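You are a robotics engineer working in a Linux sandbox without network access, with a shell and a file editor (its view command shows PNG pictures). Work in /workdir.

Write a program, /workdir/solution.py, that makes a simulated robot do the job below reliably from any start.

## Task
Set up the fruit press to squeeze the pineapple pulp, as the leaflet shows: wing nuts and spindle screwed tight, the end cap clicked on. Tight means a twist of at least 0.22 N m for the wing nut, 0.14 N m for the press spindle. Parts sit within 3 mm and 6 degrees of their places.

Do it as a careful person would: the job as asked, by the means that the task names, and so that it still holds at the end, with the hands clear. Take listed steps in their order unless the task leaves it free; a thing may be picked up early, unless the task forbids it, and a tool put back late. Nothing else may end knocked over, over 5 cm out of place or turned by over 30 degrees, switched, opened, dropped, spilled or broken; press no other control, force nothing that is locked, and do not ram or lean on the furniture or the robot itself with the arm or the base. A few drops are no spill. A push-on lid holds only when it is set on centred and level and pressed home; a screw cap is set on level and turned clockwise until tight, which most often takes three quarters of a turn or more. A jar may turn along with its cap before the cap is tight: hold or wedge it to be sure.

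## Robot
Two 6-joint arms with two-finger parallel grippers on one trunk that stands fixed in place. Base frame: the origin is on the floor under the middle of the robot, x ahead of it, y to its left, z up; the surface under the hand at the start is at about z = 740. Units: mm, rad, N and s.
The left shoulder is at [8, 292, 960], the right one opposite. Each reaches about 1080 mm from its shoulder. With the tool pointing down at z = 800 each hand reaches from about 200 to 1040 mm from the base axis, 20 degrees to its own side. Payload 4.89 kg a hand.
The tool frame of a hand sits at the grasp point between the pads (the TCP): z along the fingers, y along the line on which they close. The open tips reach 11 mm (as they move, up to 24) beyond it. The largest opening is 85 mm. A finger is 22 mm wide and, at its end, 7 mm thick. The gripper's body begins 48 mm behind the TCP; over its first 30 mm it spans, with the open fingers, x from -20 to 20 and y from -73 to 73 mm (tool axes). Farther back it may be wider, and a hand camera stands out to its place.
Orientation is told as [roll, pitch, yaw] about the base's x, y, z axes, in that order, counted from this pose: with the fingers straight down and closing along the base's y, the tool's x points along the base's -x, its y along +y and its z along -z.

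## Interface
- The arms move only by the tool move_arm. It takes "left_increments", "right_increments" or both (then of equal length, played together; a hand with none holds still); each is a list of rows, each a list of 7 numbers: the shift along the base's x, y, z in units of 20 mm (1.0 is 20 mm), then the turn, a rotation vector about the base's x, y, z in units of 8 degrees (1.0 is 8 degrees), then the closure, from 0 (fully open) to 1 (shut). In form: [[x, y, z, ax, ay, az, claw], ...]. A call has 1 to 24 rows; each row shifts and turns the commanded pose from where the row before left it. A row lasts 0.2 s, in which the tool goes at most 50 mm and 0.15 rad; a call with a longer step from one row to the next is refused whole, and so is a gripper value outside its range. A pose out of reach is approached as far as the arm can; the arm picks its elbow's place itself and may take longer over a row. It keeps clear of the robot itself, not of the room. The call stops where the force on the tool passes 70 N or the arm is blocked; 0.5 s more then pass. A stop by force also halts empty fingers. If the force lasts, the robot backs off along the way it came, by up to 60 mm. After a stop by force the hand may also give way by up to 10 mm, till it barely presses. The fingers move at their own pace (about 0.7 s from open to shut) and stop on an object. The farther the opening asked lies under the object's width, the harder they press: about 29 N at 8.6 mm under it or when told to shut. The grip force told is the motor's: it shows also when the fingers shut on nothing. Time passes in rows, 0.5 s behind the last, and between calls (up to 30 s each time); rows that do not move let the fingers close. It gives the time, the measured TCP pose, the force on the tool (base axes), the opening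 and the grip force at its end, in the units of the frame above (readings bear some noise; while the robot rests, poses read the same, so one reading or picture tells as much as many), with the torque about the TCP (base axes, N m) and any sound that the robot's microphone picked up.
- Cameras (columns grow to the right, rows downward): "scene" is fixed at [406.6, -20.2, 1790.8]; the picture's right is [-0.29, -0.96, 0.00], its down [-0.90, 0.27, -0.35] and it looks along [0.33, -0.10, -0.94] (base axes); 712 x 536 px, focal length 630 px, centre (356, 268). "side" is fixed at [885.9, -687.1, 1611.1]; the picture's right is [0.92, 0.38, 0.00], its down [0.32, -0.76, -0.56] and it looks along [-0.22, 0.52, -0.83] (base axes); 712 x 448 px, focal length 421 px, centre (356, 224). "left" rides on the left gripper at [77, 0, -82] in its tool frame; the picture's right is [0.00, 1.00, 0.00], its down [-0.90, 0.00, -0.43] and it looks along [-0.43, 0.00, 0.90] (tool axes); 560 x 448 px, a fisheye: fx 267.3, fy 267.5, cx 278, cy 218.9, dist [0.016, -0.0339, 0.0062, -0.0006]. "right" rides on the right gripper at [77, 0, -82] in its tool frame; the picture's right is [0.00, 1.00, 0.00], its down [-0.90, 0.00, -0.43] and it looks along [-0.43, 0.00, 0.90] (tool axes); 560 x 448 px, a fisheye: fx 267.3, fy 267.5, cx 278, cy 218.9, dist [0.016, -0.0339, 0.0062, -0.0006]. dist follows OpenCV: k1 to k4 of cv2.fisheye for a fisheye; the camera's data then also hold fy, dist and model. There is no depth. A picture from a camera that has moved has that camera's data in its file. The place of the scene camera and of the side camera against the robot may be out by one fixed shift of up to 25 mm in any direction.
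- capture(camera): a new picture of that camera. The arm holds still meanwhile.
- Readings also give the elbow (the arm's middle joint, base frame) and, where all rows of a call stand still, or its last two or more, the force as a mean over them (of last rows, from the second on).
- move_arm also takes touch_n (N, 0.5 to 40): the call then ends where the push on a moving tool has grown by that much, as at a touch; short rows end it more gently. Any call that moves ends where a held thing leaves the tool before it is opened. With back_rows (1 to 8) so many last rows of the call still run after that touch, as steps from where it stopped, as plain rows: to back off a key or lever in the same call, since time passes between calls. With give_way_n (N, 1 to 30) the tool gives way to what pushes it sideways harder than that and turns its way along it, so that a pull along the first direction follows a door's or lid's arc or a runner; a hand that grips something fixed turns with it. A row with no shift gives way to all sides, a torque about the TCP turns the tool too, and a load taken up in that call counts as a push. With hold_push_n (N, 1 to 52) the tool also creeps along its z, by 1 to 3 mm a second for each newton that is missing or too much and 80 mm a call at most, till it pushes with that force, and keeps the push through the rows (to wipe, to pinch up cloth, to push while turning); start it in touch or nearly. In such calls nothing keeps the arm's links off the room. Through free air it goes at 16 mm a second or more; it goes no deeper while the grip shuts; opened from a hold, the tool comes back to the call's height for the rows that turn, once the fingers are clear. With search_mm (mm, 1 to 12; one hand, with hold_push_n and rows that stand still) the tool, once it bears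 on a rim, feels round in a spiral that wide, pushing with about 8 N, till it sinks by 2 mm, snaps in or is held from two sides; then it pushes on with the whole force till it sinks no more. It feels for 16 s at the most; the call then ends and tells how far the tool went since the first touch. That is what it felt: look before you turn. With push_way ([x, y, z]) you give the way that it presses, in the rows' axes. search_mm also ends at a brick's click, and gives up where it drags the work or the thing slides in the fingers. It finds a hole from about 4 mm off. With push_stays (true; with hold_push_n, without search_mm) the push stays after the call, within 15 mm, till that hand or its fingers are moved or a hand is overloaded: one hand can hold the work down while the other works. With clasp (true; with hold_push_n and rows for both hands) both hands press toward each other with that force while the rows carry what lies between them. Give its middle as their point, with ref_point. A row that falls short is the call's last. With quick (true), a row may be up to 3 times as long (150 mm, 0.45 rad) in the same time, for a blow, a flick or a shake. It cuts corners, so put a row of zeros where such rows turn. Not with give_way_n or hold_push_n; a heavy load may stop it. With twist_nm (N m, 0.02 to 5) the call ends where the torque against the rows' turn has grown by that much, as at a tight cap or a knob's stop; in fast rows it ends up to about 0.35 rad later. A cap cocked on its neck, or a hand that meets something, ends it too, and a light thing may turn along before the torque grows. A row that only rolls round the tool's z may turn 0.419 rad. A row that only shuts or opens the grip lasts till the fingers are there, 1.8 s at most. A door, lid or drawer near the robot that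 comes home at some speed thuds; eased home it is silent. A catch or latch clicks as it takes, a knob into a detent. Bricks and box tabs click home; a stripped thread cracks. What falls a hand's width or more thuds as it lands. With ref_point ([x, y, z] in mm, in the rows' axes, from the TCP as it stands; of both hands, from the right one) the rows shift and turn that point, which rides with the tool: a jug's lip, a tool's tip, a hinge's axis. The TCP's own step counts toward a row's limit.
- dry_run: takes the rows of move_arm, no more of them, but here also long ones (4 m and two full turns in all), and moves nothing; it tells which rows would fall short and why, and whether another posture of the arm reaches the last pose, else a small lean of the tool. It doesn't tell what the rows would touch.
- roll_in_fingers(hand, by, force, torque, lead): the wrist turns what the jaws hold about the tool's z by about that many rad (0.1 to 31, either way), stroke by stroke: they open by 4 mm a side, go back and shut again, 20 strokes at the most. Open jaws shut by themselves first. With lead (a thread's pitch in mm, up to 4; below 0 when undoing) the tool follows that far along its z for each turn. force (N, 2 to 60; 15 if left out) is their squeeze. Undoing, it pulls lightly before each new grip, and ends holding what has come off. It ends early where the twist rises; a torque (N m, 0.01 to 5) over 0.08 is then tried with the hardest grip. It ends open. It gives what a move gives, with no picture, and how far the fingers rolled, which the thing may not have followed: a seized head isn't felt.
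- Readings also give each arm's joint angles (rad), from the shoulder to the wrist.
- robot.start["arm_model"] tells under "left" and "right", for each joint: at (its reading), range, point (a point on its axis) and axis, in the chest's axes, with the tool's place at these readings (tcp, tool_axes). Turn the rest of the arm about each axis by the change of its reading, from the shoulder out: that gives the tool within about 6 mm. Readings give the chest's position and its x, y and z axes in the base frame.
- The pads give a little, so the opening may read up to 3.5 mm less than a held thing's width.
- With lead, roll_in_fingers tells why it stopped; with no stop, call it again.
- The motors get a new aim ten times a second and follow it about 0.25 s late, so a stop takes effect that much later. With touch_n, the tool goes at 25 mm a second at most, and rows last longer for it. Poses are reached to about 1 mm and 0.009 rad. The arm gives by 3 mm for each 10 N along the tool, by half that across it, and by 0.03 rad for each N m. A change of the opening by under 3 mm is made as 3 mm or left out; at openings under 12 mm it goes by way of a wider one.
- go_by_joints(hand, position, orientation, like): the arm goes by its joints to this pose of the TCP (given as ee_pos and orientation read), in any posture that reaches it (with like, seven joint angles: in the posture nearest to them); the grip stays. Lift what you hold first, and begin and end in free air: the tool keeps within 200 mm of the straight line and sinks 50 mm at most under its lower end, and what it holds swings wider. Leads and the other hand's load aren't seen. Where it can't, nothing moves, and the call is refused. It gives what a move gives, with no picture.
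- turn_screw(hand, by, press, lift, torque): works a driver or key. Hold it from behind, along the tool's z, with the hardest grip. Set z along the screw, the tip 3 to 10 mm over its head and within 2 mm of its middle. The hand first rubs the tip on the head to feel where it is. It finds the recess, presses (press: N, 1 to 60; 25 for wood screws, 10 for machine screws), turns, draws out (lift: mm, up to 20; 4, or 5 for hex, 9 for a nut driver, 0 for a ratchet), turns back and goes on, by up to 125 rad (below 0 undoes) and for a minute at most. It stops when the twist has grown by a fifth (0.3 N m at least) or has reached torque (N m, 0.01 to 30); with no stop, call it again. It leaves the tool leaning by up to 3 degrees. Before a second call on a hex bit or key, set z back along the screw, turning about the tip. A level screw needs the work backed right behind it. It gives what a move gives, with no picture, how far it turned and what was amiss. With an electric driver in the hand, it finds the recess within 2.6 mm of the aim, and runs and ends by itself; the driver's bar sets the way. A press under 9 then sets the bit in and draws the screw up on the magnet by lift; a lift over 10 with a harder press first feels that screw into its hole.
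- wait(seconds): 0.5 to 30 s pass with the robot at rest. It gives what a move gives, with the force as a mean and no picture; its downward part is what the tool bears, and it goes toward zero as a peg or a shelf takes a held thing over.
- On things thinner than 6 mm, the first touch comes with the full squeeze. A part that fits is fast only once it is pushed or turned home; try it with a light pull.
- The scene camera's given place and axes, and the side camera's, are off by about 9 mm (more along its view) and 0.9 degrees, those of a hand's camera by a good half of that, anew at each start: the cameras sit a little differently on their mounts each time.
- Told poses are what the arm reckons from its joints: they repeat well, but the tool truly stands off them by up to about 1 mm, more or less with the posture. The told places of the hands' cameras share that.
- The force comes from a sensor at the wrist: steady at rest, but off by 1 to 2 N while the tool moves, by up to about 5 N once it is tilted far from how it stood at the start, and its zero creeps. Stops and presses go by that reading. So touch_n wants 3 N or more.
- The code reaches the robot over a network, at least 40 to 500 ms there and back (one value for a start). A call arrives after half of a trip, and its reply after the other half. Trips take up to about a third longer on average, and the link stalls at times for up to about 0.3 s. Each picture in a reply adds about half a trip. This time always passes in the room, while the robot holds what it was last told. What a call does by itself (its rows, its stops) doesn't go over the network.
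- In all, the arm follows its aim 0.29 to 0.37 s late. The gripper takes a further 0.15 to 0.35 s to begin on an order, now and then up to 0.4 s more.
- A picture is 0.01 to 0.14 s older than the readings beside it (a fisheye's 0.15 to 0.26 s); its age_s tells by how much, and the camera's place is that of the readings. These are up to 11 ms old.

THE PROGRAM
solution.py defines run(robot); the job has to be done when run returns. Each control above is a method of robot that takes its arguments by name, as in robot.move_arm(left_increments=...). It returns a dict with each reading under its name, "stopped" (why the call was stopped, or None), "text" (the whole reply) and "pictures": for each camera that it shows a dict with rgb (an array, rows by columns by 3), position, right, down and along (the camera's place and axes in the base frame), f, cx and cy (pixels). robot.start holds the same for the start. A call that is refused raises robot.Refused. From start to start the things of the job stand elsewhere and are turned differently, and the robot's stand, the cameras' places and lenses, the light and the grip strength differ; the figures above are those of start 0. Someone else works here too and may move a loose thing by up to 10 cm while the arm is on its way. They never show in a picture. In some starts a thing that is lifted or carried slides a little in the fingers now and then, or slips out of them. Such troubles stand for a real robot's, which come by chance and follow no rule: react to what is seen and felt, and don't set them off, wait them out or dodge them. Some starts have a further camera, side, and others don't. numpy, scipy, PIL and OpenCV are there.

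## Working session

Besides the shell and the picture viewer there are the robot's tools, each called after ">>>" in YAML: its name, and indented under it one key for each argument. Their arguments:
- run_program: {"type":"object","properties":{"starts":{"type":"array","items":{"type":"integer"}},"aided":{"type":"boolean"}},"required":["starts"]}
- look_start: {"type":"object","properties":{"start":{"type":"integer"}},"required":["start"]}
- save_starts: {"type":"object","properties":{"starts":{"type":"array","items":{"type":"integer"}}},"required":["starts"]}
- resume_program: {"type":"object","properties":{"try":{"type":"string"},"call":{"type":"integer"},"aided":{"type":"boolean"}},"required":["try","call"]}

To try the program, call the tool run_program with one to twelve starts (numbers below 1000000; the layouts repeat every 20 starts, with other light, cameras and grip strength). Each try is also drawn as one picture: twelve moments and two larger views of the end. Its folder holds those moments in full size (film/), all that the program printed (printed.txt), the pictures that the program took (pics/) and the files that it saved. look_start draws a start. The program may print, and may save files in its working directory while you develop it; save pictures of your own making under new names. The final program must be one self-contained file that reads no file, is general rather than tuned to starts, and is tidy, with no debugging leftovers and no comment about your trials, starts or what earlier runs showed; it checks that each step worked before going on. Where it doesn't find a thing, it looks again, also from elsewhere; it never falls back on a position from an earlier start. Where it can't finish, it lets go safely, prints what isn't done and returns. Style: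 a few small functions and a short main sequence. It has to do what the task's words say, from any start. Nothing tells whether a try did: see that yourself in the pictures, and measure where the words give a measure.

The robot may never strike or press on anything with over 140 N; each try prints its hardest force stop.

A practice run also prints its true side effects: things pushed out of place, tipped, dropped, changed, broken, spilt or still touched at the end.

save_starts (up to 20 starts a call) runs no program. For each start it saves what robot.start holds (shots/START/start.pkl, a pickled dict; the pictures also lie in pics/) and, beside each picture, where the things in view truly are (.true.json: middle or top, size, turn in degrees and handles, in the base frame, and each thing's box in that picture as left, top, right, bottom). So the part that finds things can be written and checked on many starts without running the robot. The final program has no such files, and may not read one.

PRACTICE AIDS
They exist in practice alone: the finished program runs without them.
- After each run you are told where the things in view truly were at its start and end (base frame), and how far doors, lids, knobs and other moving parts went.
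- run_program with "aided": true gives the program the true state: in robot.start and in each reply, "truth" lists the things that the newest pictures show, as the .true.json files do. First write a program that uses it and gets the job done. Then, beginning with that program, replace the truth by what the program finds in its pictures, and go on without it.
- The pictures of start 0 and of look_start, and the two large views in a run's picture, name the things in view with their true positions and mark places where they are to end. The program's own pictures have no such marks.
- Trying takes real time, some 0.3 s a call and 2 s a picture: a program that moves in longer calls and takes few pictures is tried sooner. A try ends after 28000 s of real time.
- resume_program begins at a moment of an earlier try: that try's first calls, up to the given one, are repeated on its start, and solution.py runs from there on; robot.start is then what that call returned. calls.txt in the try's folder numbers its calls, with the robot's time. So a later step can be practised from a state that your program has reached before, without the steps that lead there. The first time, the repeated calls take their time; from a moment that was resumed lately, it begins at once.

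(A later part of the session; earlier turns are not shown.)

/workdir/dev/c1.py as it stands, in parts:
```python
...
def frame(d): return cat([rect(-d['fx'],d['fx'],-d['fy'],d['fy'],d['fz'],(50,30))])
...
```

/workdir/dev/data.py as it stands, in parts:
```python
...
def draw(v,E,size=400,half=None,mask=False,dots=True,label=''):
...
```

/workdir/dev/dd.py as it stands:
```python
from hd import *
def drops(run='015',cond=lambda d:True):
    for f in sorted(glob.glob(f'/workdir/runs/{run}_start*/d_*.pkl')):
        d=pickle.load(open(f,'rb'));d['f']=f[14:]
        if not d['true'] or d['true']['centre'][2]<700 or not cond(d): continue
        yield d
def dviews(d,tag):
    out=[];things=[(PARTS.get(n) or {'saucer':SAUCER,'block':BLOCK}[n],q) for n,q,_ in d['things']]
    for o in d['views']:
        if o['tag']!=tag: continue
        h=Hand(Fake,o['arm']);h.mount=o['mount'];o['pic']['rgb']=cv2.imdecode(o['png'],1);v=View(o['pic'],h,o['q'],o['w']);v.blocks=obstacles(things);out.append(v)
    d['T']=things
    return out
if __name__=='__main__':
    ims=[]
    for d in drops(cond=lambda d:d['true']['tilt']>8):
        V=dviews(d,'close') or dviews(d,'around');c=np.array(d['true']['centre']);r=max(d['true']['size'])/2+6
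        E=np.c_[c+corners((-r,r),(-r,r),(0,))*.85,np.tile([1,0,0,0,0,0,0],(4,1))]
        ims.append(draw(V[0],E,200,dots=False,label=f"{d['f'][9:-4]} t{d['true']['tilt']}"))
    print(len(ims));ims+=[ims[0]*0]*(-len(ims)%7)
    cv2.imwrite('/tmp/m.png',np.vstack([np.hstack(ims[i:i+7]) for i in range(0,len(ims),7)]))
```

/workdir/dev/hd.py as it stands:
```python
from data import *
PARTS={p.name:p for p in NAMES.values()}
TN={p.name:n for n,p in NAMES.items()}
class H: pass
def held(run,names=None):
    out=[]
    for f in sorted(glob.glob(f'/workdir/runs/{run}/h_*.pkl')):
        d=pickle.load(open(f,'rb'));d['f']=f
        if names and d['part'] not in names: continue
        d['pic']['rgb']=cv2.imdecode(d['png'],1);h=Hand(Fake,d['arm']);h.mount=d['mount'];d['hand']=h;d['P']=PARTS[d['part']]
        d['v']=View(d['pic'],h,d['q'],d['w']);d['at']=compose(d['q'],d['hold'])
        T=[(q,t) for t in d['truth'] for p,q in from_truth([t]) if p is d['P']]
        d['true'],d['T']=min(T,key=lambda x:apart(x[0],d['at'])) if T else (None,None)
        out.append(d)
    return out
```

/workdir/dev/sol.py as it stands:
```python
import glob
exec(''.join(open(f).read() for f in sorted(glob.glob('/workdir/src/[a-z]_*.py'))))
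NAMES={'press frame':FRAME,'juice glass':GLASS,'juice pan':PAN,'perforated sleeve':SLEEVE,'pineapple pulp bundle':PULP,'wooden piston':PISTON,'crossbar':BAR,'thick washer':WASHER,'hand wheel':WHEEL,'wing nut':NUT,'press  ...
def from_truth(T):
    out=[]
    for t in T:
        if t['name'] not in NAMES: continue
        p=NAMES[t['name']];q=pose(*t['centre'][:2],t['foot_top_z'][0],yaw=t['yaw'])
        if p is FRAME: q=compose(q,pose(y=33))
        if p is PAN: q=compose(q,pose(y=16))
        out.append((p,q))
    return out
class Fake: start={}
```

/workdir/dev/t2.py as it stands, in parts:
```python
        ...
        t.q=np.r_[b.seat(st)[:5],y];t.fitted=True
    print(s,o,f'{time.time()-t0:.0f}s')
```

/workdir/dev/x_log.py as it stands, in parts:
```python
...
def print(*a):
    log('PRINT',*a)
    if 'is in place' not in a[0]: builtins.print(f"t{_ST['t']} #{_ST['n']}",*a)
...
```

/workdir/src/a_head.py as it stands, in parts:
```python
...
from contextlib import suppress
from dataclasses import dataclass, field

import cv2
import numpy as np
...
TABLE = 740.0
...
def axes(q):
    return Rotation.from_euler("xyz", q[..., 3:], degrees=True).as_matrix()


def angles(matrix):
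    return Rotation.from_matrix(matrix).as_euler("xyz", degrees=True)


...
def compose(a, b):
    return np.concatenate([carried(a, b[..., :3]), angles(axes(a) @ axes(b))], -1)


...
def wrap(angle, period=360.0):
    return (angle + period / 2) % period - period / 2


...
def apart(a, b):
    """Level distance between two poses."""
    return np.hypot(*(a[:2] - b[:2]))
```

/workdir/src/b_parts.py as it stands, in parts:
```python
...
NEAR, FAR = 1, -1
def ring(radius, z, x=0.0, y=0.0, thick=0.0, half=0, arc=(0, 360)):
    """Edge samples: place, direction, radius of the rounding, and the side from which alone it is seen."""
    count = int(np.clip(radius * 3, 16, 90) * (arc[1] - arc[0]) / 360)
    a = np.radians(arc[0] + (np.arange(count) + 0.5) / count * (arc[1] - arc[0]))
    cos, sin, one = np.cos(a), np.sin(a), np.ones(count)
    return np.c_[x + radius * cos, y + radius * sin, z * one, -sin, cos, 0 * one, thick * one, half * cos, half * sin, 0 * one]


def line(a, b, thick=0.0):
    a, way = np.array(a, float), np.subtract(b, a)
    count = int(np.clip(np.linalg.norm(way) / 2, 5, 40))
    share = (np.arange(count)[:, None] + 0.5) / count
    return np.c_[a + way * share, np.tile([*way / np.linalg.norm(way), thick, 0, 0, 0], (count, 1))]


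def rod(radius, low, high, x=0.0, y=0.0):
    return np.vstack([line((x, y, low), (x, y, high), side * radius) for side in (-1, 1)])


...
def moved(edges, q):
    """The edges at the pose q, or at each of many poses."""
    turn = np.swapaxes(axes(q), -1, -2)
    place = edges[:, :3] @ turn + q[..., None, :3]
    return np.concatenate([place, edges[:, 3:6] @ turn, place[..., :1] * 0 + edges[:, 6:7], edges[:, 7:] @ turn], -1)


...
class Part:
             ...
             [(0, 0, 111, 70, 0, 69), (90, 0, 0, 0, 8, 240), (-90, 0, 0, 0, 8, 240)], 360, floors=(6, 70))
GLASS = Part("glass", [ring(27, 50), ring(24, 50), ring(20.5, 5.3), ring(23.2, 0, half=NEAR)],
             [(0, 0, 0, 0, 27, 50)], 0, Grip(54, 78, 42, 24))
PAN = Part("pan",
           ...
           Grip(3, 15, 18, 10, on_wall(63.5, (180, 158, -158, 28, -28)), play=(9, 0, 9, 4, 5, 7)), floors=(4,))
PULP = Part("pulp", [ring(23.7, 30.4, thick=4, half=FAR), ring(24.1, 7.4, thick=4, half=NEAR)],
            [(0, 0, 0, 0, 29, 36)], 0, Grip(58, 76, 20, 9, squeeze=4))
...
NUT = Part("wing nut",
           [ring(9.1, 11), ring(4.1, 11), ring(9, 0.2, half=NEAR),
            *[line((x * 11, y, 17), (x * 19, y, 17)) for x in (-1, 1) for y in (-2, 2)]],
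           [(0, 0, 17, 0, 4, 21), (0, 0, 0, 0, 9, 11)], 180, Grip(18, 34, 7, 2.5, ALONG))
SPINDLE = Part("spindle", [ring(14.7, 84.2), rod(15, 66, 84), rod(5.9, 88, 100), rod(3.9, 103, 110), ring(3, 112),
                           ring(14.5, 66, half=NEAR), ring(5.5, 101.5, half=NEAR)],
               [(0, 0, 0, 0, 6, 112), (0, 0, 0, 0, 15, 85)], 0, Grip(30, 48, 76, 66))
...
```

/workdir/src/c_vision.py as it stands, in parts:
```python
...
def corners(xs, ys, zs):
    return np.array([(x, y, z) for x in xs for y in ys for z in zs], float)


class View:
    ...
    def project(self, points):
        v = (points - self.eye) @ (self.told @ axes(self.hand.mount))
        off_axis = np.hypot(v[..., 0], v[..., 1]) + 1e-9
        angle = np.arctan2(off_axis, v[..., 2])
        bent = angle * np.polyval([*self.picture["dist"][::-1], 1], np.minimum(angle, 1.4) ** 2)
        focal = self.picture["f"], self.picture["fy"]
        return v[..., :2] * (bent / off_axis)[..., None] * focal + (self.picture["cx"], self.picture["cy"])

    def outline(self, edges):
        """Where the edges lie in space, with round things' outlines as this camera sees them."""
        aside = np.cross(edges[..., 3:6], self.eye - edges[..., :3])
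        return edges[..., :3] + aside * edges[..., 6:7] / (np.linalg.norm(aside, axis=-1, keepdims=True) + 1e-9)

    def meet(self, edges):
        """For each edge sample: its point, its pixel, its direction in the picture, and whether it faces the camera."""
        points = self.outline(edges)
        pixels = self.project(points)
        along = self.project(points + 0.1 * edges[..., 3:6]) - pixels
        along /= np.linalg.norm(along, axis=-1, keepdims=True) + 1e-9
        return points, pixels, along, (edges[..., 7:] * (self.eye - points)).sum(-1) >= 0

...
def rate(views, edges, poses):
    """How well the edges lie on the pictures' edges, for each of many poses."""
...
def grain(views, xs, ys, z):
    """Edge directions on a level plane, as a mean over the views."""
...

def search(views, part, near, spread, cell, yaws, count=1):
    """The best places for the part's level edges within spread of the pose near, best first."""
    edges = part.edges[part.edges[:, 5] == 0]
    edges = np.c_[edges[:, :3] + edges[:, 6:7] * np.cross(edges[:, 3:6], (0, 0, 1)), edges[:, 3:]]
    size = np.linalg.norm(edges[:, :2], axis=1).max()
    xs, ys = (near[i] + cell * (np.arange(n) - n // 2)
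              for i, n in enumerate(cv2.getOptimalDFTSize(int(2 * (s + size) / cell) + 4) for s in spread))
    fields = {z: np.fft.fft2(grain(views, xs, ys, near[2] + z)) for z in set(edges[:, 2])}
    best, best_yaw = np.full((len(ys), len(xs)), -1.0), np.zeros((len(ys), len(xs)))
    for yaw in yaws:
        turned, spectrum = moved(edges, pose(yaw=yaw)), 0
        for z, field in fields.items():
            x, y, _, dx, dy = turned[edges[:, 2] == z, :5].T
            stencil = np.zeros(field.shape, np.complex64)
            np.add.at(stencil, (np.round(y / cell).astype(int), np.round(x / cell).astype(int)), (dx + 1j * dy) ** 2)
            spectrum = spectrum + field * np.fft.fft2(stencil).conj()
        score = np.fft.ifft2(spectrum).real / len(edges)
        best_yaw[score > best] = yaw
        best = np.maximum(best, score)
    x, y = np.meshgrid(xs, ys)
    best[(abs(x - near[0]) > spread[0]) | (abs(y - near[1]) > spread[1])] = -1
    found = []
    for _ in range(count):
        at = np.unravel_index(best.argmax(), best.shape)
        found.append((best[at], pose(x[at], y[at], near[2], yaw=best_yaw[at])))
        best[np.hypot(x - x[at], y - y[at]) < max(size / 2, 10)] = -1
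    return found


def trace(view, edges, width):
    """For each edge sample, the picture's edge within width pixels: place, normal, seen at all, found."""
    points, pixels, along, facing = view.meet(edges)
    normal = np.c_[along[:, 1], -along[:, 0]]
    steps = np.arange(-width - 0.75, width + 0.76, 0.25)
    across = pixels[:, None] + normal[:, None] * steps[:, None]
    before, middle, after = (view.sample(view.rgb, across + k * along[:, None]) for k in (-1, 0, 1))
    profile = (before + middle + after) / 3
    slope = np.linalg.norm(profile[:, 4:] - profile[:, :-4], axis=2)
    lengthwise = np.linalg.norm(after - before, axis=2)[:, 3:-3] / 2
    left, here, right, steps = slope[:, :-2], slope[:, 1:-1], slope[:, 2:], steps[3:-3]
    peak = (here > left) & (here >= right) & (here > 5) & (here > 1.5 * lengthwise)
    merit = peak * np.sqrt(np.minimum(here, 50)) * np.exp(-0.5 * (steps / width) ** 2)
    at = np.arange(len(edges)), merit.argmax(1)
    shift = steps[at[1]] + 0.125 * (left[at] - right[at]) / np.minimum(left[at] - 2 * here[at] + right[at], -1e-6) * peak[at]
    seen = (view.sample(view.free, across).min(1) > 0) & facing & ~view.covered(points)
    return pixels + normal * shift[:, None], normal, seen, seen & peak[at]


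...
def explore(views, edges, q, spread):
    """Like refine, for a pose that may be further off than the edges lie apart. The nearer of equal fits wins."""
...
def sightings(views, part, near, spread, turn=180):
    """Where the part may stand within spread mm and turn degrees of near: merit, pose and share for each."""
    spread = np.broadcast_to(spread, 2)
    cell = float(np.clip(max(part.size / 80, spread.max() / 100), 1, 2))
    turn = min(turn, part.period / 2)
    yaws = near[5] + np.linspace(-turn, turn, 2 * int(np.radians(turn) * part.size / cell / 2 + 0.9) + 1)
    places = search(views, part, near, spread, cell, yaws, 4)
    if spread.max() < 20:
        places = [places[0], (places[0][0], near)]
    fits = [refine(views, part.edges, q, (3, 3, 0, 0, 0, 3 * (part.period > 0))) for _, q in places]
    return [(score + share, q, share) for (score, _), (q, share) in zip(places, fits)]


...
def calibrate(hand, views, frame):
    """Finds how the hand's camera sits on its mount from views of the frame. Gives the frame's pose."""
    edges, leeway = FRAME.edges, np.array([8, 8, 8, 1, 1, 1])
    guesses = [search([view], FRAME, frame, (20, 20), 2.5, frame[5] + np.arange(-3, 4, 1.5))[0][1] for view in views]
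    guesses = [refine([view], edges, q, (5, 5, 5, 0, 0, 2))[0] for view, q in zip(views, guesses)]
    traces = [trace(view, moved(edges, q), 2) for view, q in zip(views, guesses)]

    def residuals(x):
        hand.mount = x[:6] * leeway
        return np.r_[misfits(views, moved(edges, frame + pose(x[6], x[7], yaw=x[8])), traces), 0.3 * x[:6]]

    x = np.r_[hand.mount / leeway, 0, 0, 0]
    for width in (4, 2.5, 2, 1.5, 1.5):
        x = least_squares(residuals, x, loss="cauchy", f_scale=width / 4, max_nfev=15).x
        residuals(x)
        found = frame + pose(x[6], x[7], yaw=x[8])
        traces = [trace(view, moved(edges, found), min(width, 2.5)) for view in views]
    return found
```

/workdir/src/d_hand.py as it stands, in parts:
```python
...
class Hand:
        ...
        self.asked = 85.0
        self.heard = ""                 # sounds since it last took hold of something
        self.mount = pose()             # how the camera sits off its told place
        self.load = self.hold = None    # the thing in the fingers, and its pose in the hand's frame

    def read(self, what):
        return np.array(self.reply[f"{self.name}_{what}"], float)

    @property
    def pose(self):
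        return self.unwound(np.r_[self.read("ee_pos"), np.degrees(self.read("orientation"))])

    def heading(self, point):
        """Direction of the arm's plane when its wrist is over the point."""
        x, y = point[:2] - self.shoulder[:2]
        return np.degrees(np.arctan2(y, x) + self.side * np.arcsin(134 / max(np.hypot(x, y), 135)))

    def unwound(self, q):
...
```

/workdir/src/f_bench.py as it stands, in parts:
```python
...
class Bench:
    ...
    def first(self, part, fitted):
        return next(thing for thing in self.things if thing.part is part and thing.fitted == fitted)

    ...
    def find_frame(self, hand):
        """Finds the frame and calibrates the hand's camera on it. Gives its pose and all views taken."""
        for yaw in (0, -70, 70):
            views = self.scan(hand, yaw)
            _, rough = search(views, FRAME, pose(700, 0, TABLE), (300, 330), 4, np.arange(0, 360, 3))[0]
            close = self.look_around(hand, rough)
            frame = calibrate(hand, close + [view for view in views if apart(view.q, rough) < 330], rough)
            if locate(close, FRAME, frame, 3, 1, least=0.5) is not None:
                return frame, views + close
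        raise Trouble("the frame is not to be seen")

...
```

View /tmp/m.png

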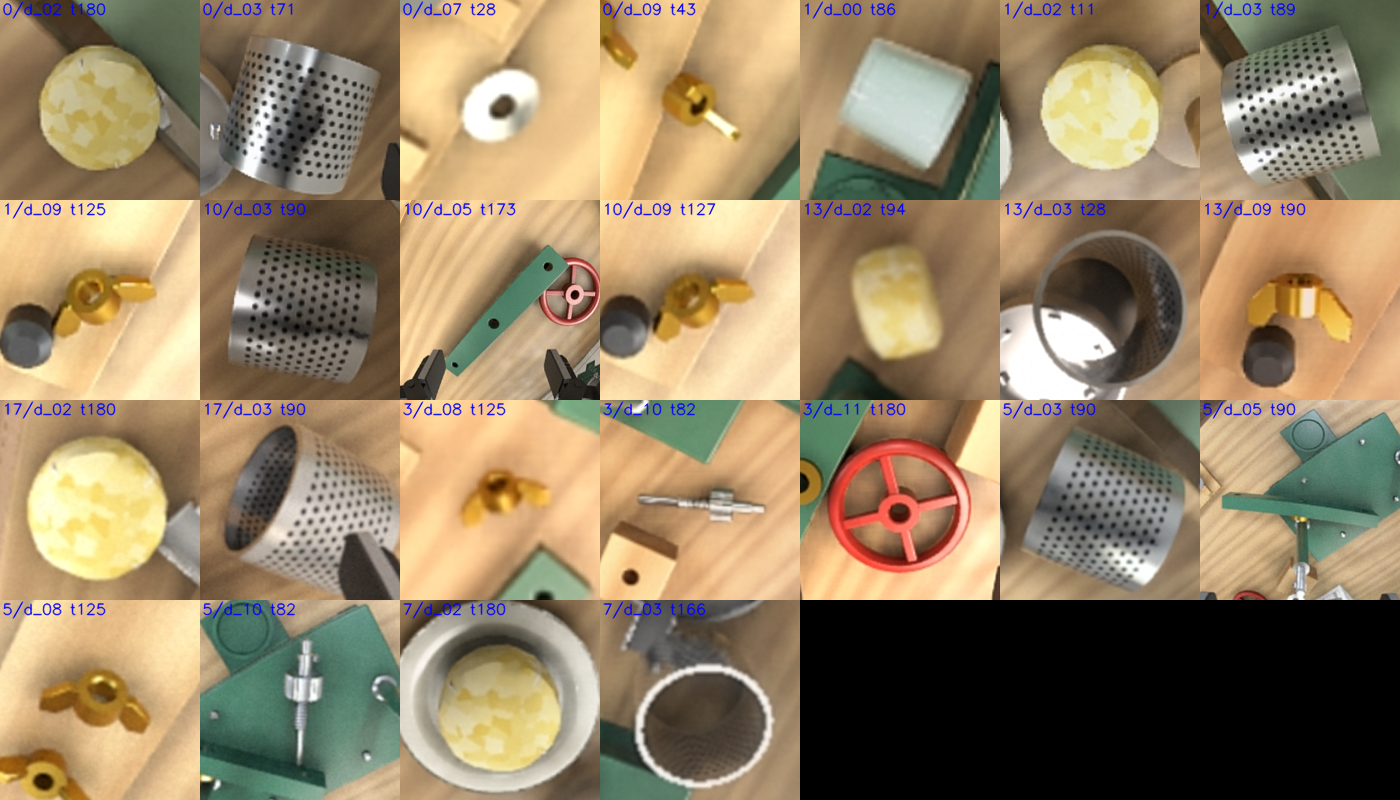

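```bash
cd /workdir && python3 - <<'E'
def sub(f,a,b):
    s=open(f).read();assert s.count(a)==1,(f,a,s.count(a));open(f,'w').write(s.replace(a,b))
def span(f,a,b,new):
    s=open(f).read();i=s.index(a);j=s.index(b,i) if b else len(s);open(f,'w').write(s[:i]+new+s[j:])
A,B,C,D,E_,F,G=[f'src/{x}.py' for x in 'a_head b_parts c_vision d_hand e_plan f_bench g_steps'.split()]
sub(A,"from dataclasses import dataclass, field\n","from dataclasses import dataclass, field\nfrom functools import cache, cached_property\n")
sub(B,"    @property\n    def size","    @cached_property\n    def size");sub(B,"    @property\n    def edges","    @cached_property\n    def edges")
span(C,'def search(','def trace(','''def search(views, part, near, spread, cell, turns, count=1):
    """The best places for the part within spread of near, each with the best of the turns, best first."""
    edges = part.edges[::len(part.edges) // 150 + 1]
    pad, half = int(max(abs(moved(edges, turns)[..., :2]).max(), 45) / cell) + 45, (np.array(spread) / cell).astype(int)
    xs, ys = (near[i] + cell * np.arange(-half[i] - pad, half[i] + pad + 1) for i in (0, 1))
    level = cache(lambda z: grain(views, xs, ys, near[2] + z * cell))
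    match = cache(lambda z, way: (level(z) * np.exp(-1j * way * np.pi / 6)).real.astype(np.float32))
    (columns, rows), best, which = 2 * half + 1, -1, 0
    for i, turned in enumerate(moved(edges, turns)):
        flat = turned[abs(turned[:, 5]) < 0.6]
        cells = np.round((flat[:, :3] + flat[:, 6:7] * np.cross(flat[:, 3:6], (0, 0, 1))) / cell).astype(int) + (pad, pad, 0)
        ways = np.round(np.arctan2(flat[:, 4], flat[:, 3]) * 12 / np.pi).astype(int) % 12
        score = sum(match(z, way)[y:y + rows, x:x + columns] for (x, y, z), way in zip(cells.tolist(), ways.tolist()))
        score /= np.sqrt(len(flat) * len(edges))
        best, which = np.maximum(best, score), np.where(score > best, i, which)
    x, y = np.meshgrid(xs[pad:-pad], ys[pad:-pad])
    found = []
    for _ in range(count):
        at = np.unravel_index(best.argmax(), best.shape)
        found.append((best[at], turns[which[at]] + pose(x[at], y[at], near[2])))
        best[np.hypot(x - x[at], y - y[at]) < max(part.size / 2, 10)] = -1
    return found


''')
E
cd dev && cat > z1.py <<'E'
from dd import *
ims=[]
for d in drops(cond=lambda d:d['f'][9:-4] in('13/d_09','3/d_10','5/d_10','1/d_00')):
    V=dviews(d,'close');c=np.array(d['true']['centre']);r=max(d['true']['size'])/2+2
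    E=np.c_[c+corners((-r,r),(-r,r),(0,))*.7,np.tile([1,0,0,0,0,0,0],(4,1))]
    for v in V[:2 if d['part']!='spindle' else 1]:
        im=draw(v,E,450,dots=False,label=f"{d['f'][9:-4]} {d['true']['size']}");uv=v.project(v.outline(E));half=np.ptp(uv,axis=0).max()/2+10
        s=np.linalg.norm(np.diff(v.project(np.array([c,c+10*v.told[:,0]])),axis=0))*450/2/half;cv2.line(im,(10,440),(int(10+s),440),(0,0,255),2);ims.append(im)
cv2.imwrite('/tmp/m.png',np.vstack([np.hstack(ims[:3]),np.hstack(ims[3:])]))
E
python3 z1.py
```

```text
(no output)
```

View /tmp/m.png

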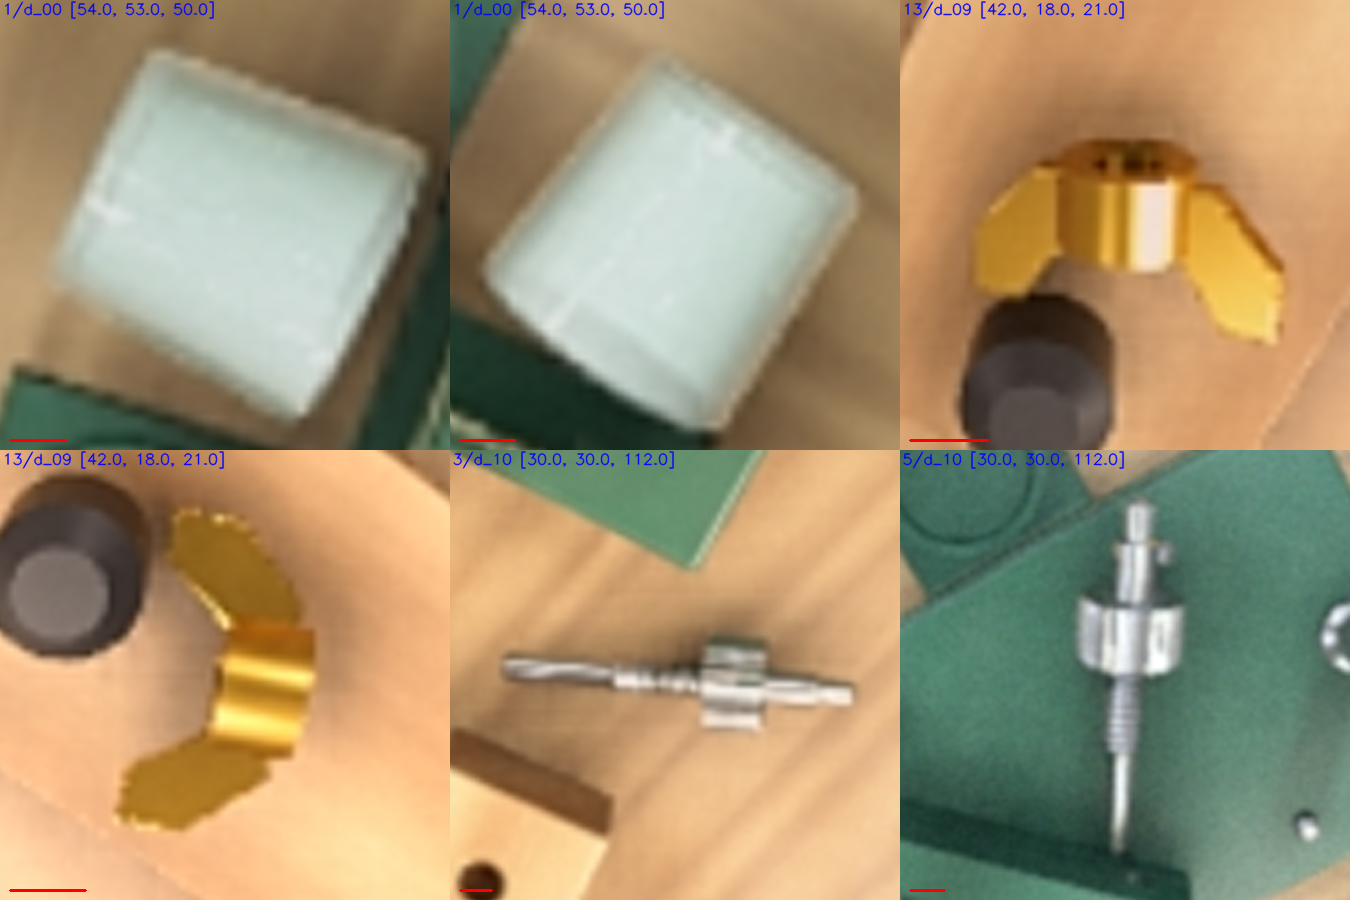

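```bash
cd /workdir && python3 - <<'E'
def sub(f,a,b):
    s=open(f).read();assert s.count(a)==1,(f,a,s.count(a));open(f,'w').write(s.replace(a,b))
def span(f,a,b,new):
    s=open(f).read();i=s.index(a);j=s.index(b,i) if b else len(s);open(f,'w').write(s[:i]+new+s[j:])
A,B,C,D,E_,F,G=[f'src/{x}.py' for x in 'a_head b_parts c_vision d_hand e_plan f_bench g_steps'.split()]
span(C,'def search(','def trace(','''def search(views, part, near, spread, cell, turns, count=1):
    """The best places for the part within spread of near, each with the best of the turns, best first."""
    edges = moved(part.edges[::len(part.edges) // 120 + 1], turns)
    edges[..., :3] += edges[..., 6:7] * np.cross(edges[..., 3:6], (0, 0, 1))
    pad, half = int(abs(edges[..., :2]).max() / cell) + 2, (np.array(spread) / cell).astype(int)
    xs, ys = (near[i] + cell * np.arange(-half[i] - pad, half[i] + pad + 1) for i in (0, 1))
    level = cache(lambda z: grain(views, xs, ys, near[2] + z * cell))
    match = cache(lambda z, way: (level(z) * np.exp(-1j * way * np.pi / 6)).real.astype(np.float32))
    (columns, rows), best, which = 2 * half + 1, -1, 0
    for i, turned in enumerate(edges):
        flat = turned[abs(turned[:, 5]) < 0.8]
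        cells = np.round(flat[:, :3] / cell).astype(int) + (pad, pad, 0)
        ways = np.round(np.arctan2(flat[:, 4], flat[:, 3]) * 12 / np.pi).astype(int) % 12
        score = sum(match(z, way)[y:y + rows, x:x + columns] for (x, y, z), way in zip(cells.tolist(), ways.tolist()))
        score /= np.sqrt(len(flat) * len(turned))
        best, which = np.maximum(best, score), np.where(score > best, i, which)
    x, y = np.meshgrid(xs[pad:-pad], ys[pad:-pad])
    found = []
    for _ in range(count):
        at = np.unravel_index(best.argmax(), best.shape)
        found.append((best[at], turns[which[at]] + pose(x[at], y[at], near[2])))
        best[np.hypot(x - x[at], y - y[at]) < max(part.size / 2, 10)] = -1
    return found


def spins(yaws):
    return np.array([pose(yaw=yaw) for yaw in yaws])


''')
sub(C,"search(views, part, near, spread, cell, yaws, 4)","search(views, part, near, spread, cell, spins(yaws), 4)")
sub(C,"2.5, frame[5] + np.arange(-3, 4, 1.5))","2.5, spins(frame[5] + np.arange(-3, 4, 1.5)))")
sub(F,"4, np.arange(0, 360, 3))","4, spins(range(0, 360, 3)))")
span(B,'def line(','def rod(','''def line(a, b, thick=0.0, facing=(0, 0, 0)):
    a, way = np.array(a, float), np.subtract(b, a)
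    count = int(np.clip(np.linalg.norm(way) / 2, 3, 40))
    share = (np.arange(count)[:, None] + 0.5) / count
    return np.c_[a + way * share, np.tile([*way / np.linalg.norm(way), thick, *facing], (count, 1))]


''')
sub(B,'''GLASS = Part("glass", [ring(27, 50), ring(24, 50), ring(20.5, 5.3), ring(23.2, 0, half=NEAR)],
''','''GLASS = Part("glass", [ring(27, 50), ring(24, 50), ring(20.5, 5.3), ring(23.2, 0, half=NEAR),
                       *[rod(23.2 + 0.076 * (z + 6), z, z + 12) for z in (1, 13, 25, 37)]],
''')
sub(B,"ring(24.1, 7.4, thick=4, half=NEAR)],","ring(24.1, 7.4, thick=4, half=NEAR), rod(28.7, 8, 28)],")
sub(B,'''           [ring(9.1, 11), ring(4.1, 11), ring(9, 0.2, half=NEAR),
            *[line((x * 11, y, 17), (x * 19, y, 17)) for x in (-1, 1) for y in (-2, 2)]],
''','''           [ring(9.1, 11), ring(4.1, 11), ring(9, 0.2, half=NEAR),
            *[line((x * a, y, za), (x * b, y, zb), facing=(0, y * (za < 12), 0)) for x in (-1, 1) for y in (-1.7, 1.7)
              for a, za, b, zb in ((10, 13, 16, 20), (16.5, 20.5, 21, 20.5), (21, 11, 21, 20), (13, 2.5, 21, 11))]],
''')
sub(B,"ring(14.5, 66, half=NEAR), ring(5.5, 101.5, half=NEAR)],","ring(14.5, 66, half=NEAR), ring(5.5, 101.5, half=NEAR), rod(4.5, 40, 62)],")
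E
cd dev && cat > tb.py <<'E'
from dd import *
import sys,time
from multiprocessing import Pool
def middle(part): return pose(z=max(b[5] for b in part.blocks)/2)
def tumbles(part,floors,count):
    random=np.random.default_rng(0)
    tilt=abs(wrap(random.choice((0,0,90,125,180),count)+random.normal(0,22,count)))
    turn=Rotation.from_euler('ZXZ',np.c_[random.uniform(0,360,count),tilt,random.uniform(0,360,count)],degrees=True).as_matrix()
    q=np.c_[-turn@middle(part)[:3],angles(turn)]
    E=moved(part.edges[::3],q)
    q[:,2]+=random.choice(floors,count)-(E[...,2]-abs(E[...,6])*np.hypot(E[...,3],E[...,4])).min(1)
    return q
def floors(d,near):
    return [0]+[q[2]+z-TABLE for p,q in d['T'] for z in p.floors if apart(q,near)<p.size+150]
def tumbled(views,part,near,spread,fl,count,n):
    cell=float(np.clip(part.size/15,1.5,3))
    places=search(views,part,near,(spread,spread),cell,tumbles(part,fl,n),count)
    m=middle(part);edges=moved(part.edges,-m);out=[]
    for score,q in places:
        t=400/max(part.size,m[2])
        q,share=explore(views,edges,compose(q,m),(4,4,8,t,t,(part.period>0)*25))
        out.append((score,share,rate(views,edges,q[None])[0],q))
    return out
tilt=lambda q:np.degrees(np.arccos(axes(q)[2,2]))
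def one(d):
    cv2.setNumThreads(1);t0=time.time();P=PARTS[d['part']];V=dviews(d,'around');near=pose(*d['at'][:2],TABLE);c=np.array(d['true']['centre']);fl=floors(d,near)
    if apart(c,near)>135: near=pose(*(c[:2]+(60,-50)),TABLE)
    R=tumbled(V,P,near,140,fl,4,8000)
    return f"{d['f'][9:-4]:8s}{P.name[:5]:6s}t{d['true']['tilt']:<4d}"+' '.join(f"{'*' if apart(q,c)<8 else ' '}{a:.2f}/{b:.2f}/{r:.2f} t{tilt(q):<3.0f}"+(f'dz{q[2]-c[2]:+.0f}' if apart(q,c)<8 else '') for a,b,r,q in R).replace('0.','.')+f' {time.time()-t0:.0f}s'
if __name__=='__main__':
    for o in Pool(2).imap(one,drops(cond=lambda d:d['true']['tilt']>8)): print(o,flush=True)
E
time python3 tb.py
```

```text
0/d_02  pulp  t180 *.52/.84/.64 t53 dz+2 *.51/.97/.65 t2  dz-3  .44/.81/.61 t49   .41/.52/.39 t141 12s
0/d_03  sleev t71   .39/.39/.21 t86   .32/.42/.41 t70   .31/.30/.34 t78   .30/.19/.28 t157 9s
0/d_07  washe t28  *.85/.88/.93 t164dz+3  .82/.52/.73 t21   .76/.93/.82 t6    .62/.52/.81 t21  12s
0/d_09  wing  t43   .46/.31/.28 t105  .45/.28/.30 t164  .45/.42/.37 t87   .45/.35/.32 t163 11s
1/d_00  glass t86  *.53/.51/.51 t89 dz+4  .35/.43/.43 t76   .34/.44/.39 t96   .30/.44/.40 t91  13s
1/d_02  pulp  t11  *.64/.89/.90 t12 dz+2  .42/.50/.52 t145  .41/.62/.52 t38   .38/.62/.45 t83  12s
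1/d_03  sleev t89  *.38/.81/.65 t91 dz+0  .37/.44/.36 t108  .35/.38/.37 t34   .35/.48/.41 t91  8s
1/d_09  wing  t125  .47/.44/.51 t22   .46/.45/.37 t88   .44/.53/.53 t80   .43/.49/.60 t76  11s
10/d_03 sleev t90  *.41/.76/.70 t89 dz-1  .34/.48/.27 t52   .28/.63/.42 t58   .28/.43/.31 t71  8s
10/d_05 cross t173  .66/.60/.58 t88  *.65/.73/.72 t170dz+18  .63/.57/.48 t86   .56/.62/.54 t93  8s
10/d_09 wing  t127  .46/.34/.37 t165  .43/.57/.38 t82   .42/.70/.40 t3    .41/.42/.34 t95  10s
13/d_02 pulp  t94   .50/.42/.44 t155  .43/.45/.46 t18  *.41/.41/.52 t42 dz-4  .38/.46/.34 t85  12s
13/d_03 sleev t28  *.52/.69/.65 t28 dz+1  .45/.52/.56 t152  .39/.35/.37 t137  .37/.35/.37 t158 9s
13/d_09 wing  t90   .48/.40/.38 t157  .46/.45/.42 t74   .45/.47/.37 t16   .43/.58/.58 t71  10s
17/d_02 pulp  t180 *.70/.96/.87 t2  dz+0 *.40/.75/.74 t52 dz+5 *.37/.94/.86 t2  dz-0  .36/.67/.45 t132 11s
17/d_03 sleev t90  *.42/.71/.72 t90 dz+0  .36/.49/.45 t93   .31/.30/.28 t119  .31/.47/.30 t99  8s
3/d_08  wing  t125  .43/.45/.44 t80   .42/.32/.26 t110  .42/.33/.31 t160  .42/.56/.42 t140 12s
3/d_10  spind t82   .50/.62/.58 t157  .48/.64/.62 t20   .41/.47/.54 t154  .40/.63/.57 t161 15s
3/d_11  wheel t180 *.68/.78/.73 t178dz+3  .55/.36/.37 t88   .55/.39/.48 t104  .54/.49/.52 t100 8s
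5/d_03  sleev t90   .52/.26/.44 t142 *.41/.70/.57 t90 dz+1  .37/.35/.35 t80   .35/.29/.43 t143 8s
5/d_05  cross t90   .56/.60/.52 t101  .54/.47/.50 t76   .52/.46/.40 t105  .52/.68/.56 t101 8s
5/d_08  wing  t125 *.51/.45/.39 t107dz-5  .46/.30/.34 t162  .44/.73/.56 t1    .43/.33/.34 t163 11s
5/d_10  spind t82  *.30/.57/.45 t80 dz-1  .30/.48/.30 t83   .27/.41/.34 t140  .27/.35/.27 t93  15s
7/d_02  pulp  t180 *.62/.84/.81 t1  dz-0  .48/.51/.58 t38   .46/.46/.48 t29   .41/.35/.31 t81  12s
7/d_03  sleev t166 *.58/.64/.77 t10 dz-3  .51/.49/.56 t164  .45/.37/.48 t151 *.42/.57/.75 t23 dz-1 8s
real	2m11.174s
user	4m17.098s
sys	0m2.149s
```

```bash
cd /workdir/dev && cat > tb2.py <<'E'
from tb import *
import sol
def explain(v,T,r=2):
    for p,q in T:
        E=moved(np.vstack(p.outline),q);pts,px,al,fa=v.meet(E)
        for a,b in zip(px[fa],al[fa]): cv2.line(v.free,np.int32(a-2*b+.5),np.int32(a+2*b+.5),0,r)
def one(d):
    cv2.setNumThreads(1);t0=time.time();P=PARTS[d['part']];near=pose(*d['at'][:2],TABLE);c=np.array(d['true']['centre']);o=f"{d['f'][9:-4]:8s}{P.name[:5]:6s}t{d['true']['tilt']:<4d}"
    if apart(c,near)>135: near=pose(*(c[:2]+(60,-50)),TABLE)
    m=middle(P);cell=float(np.clip(P.size/15,1.5,3))
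    for tag,ex in(('around',0),('around',1),('close',0),('close',1)):
        V=dviews(d,tag);fl=floors(d,near)
        if not V: continue
        if ex:
            for v in V: explain(v,d['T'])
        R=search(V,P,near if tag=='around' else pose(*c[:2]+(20,-20),TABLE),(140,140) if tag=='around' else (60,60),cell,tumbles(P,fl,6000),12)
        k=[i for i,(s,q) in enumerate(R) if apart(compose(q,m),c)<max(8,P.size/4)]
        o+=f" | {k[0] if k else '-':>2} {R[k[0]][0] if k else 0:.2f}/{R[1 if k[:1]==[0] else 0][0]:.2f} t{tilt(R[k[0]][1]) if k else 0:<3.0f}".replace('0.','.')
    return o
if __name__=='__main__':
    for o in Pool(2).imap(one,drops(cond=lambda d:d['true']['tilt']>8 and(d['part'] in('wing nut','spindle','washer') or d['f'][9:-4] in('0/d_03','13/d_02','5/d_03')))): print(o,flush=True)
E
time python3 tb2.py
```

```text
0/d_03  sleev t71   |  0 .37/.34 t87  |  0 .36/.33 t86  |  0 .29/.25 t93  |  0 .28/.25 t96 
0/d_07  washe t28   |  0 .85/.83 t166 |  0 .69/.58 t16  |  1 .67/.74 t11  |  2 .56/.56 t14 
0/d_09  wing  t43   |  - .00/.46 t0   |  2 .32/.39 t23  |  3 .33/.39 t166 |  0 .32/.30 t166
1/d_09  wing  t125  |  - .00/.44 t0   |  0 .33/.31 t162 |  - .00/.41 t0   |  3 .32/.36 t102
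10/d_09 wing  t127  |  8 .36/.46 t132 |  6 .30/.32 t132 |  6 .29/.36 t132 |  0 .34/.34 t96 
13/d_02 pulp  t94   |  1 .44/.49 t23  |  1 .44/.49 t23  |  1 .38/.47 t18  |  1 .38/.47 t18 
13/d_09 wing  t90   |  - .00/.47 t0   |  6 .30/.35 t89  |  6 .29/.35 t88  |  2 .31/.35 t88 
3/d_08  wing  t125  |  - .00/.42 t0   | 11 .29/.34 t127 |  5 .31/.35 t113 |  1 .31/.35 t113
3/d_10  spind t82   |  9 .32/.50 t82  |  0 .32/.30 t82  |  0 .28/.27 t78  |  0 .28/.27 t78 
5/d_03  sleev t90   |  1 .40/.52 t89  |  0 .40/.37 t89  |  0 .38/.29 t89  |  0 .38/.27 t89 
5/d_08  wing  t125  |  0 .48/.45 t118 |  0 .48/.40 t118 |  3 .36/.41 t118 |  1 .36/.37 t118
5/d_10  spind t82   |  0 .32/.29 t81  |  1 .31/.32 t80  |  0 .32/.26 t100 |  0 .35/.25 t100
real	1m45.559s
user	3m17.920s
sys	0m1.858s
```

```bash
cd /workdir; wc -l src/*.py; cat build.sh; ls dev
```

```text
   74 src/a_head.py
  162 src/b_parts.py
  227 src/c_vision.py
  136 src/d_hand.py
   83 src/e_plan.py
  138 src/f_bench.py
  262 src/g_steps.py
 1082 total
#!/bin/sh
cd /workdir; cat src/[a-z]_*.py "$@" > solution.py
acc.py
c1.py
c2.py
c3.py
cam0.py
data.py
dd.py
dl.py
e1.py
e2.py
e3.py
e4.py
e5.py
e6.py
e7.py
f1.py
f2.py
f3.py
f4.py
f5.py
fit0.py
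fix0.pkl
g1.py
g2.py
geo.py
h1.py
hd.py
ih.py
ihs.py
l2.py
layouts.py
lib0.py
lib1.py
m.sh
mont.py
mounts.pkl
mounts_best.pkl
mounts_joint.pkl
p1.py
s.sh
sl.py
sol.py
src_013
src_015
t1.py
t2.py
tb.py
tb2.py
tq.py
v1.py
v2.py
v3.py
v4.py
v5.pkl
v5.py
v6.py
x_collect.py
x_drop.py
x_log.py
x_truth.py
z1.py
```

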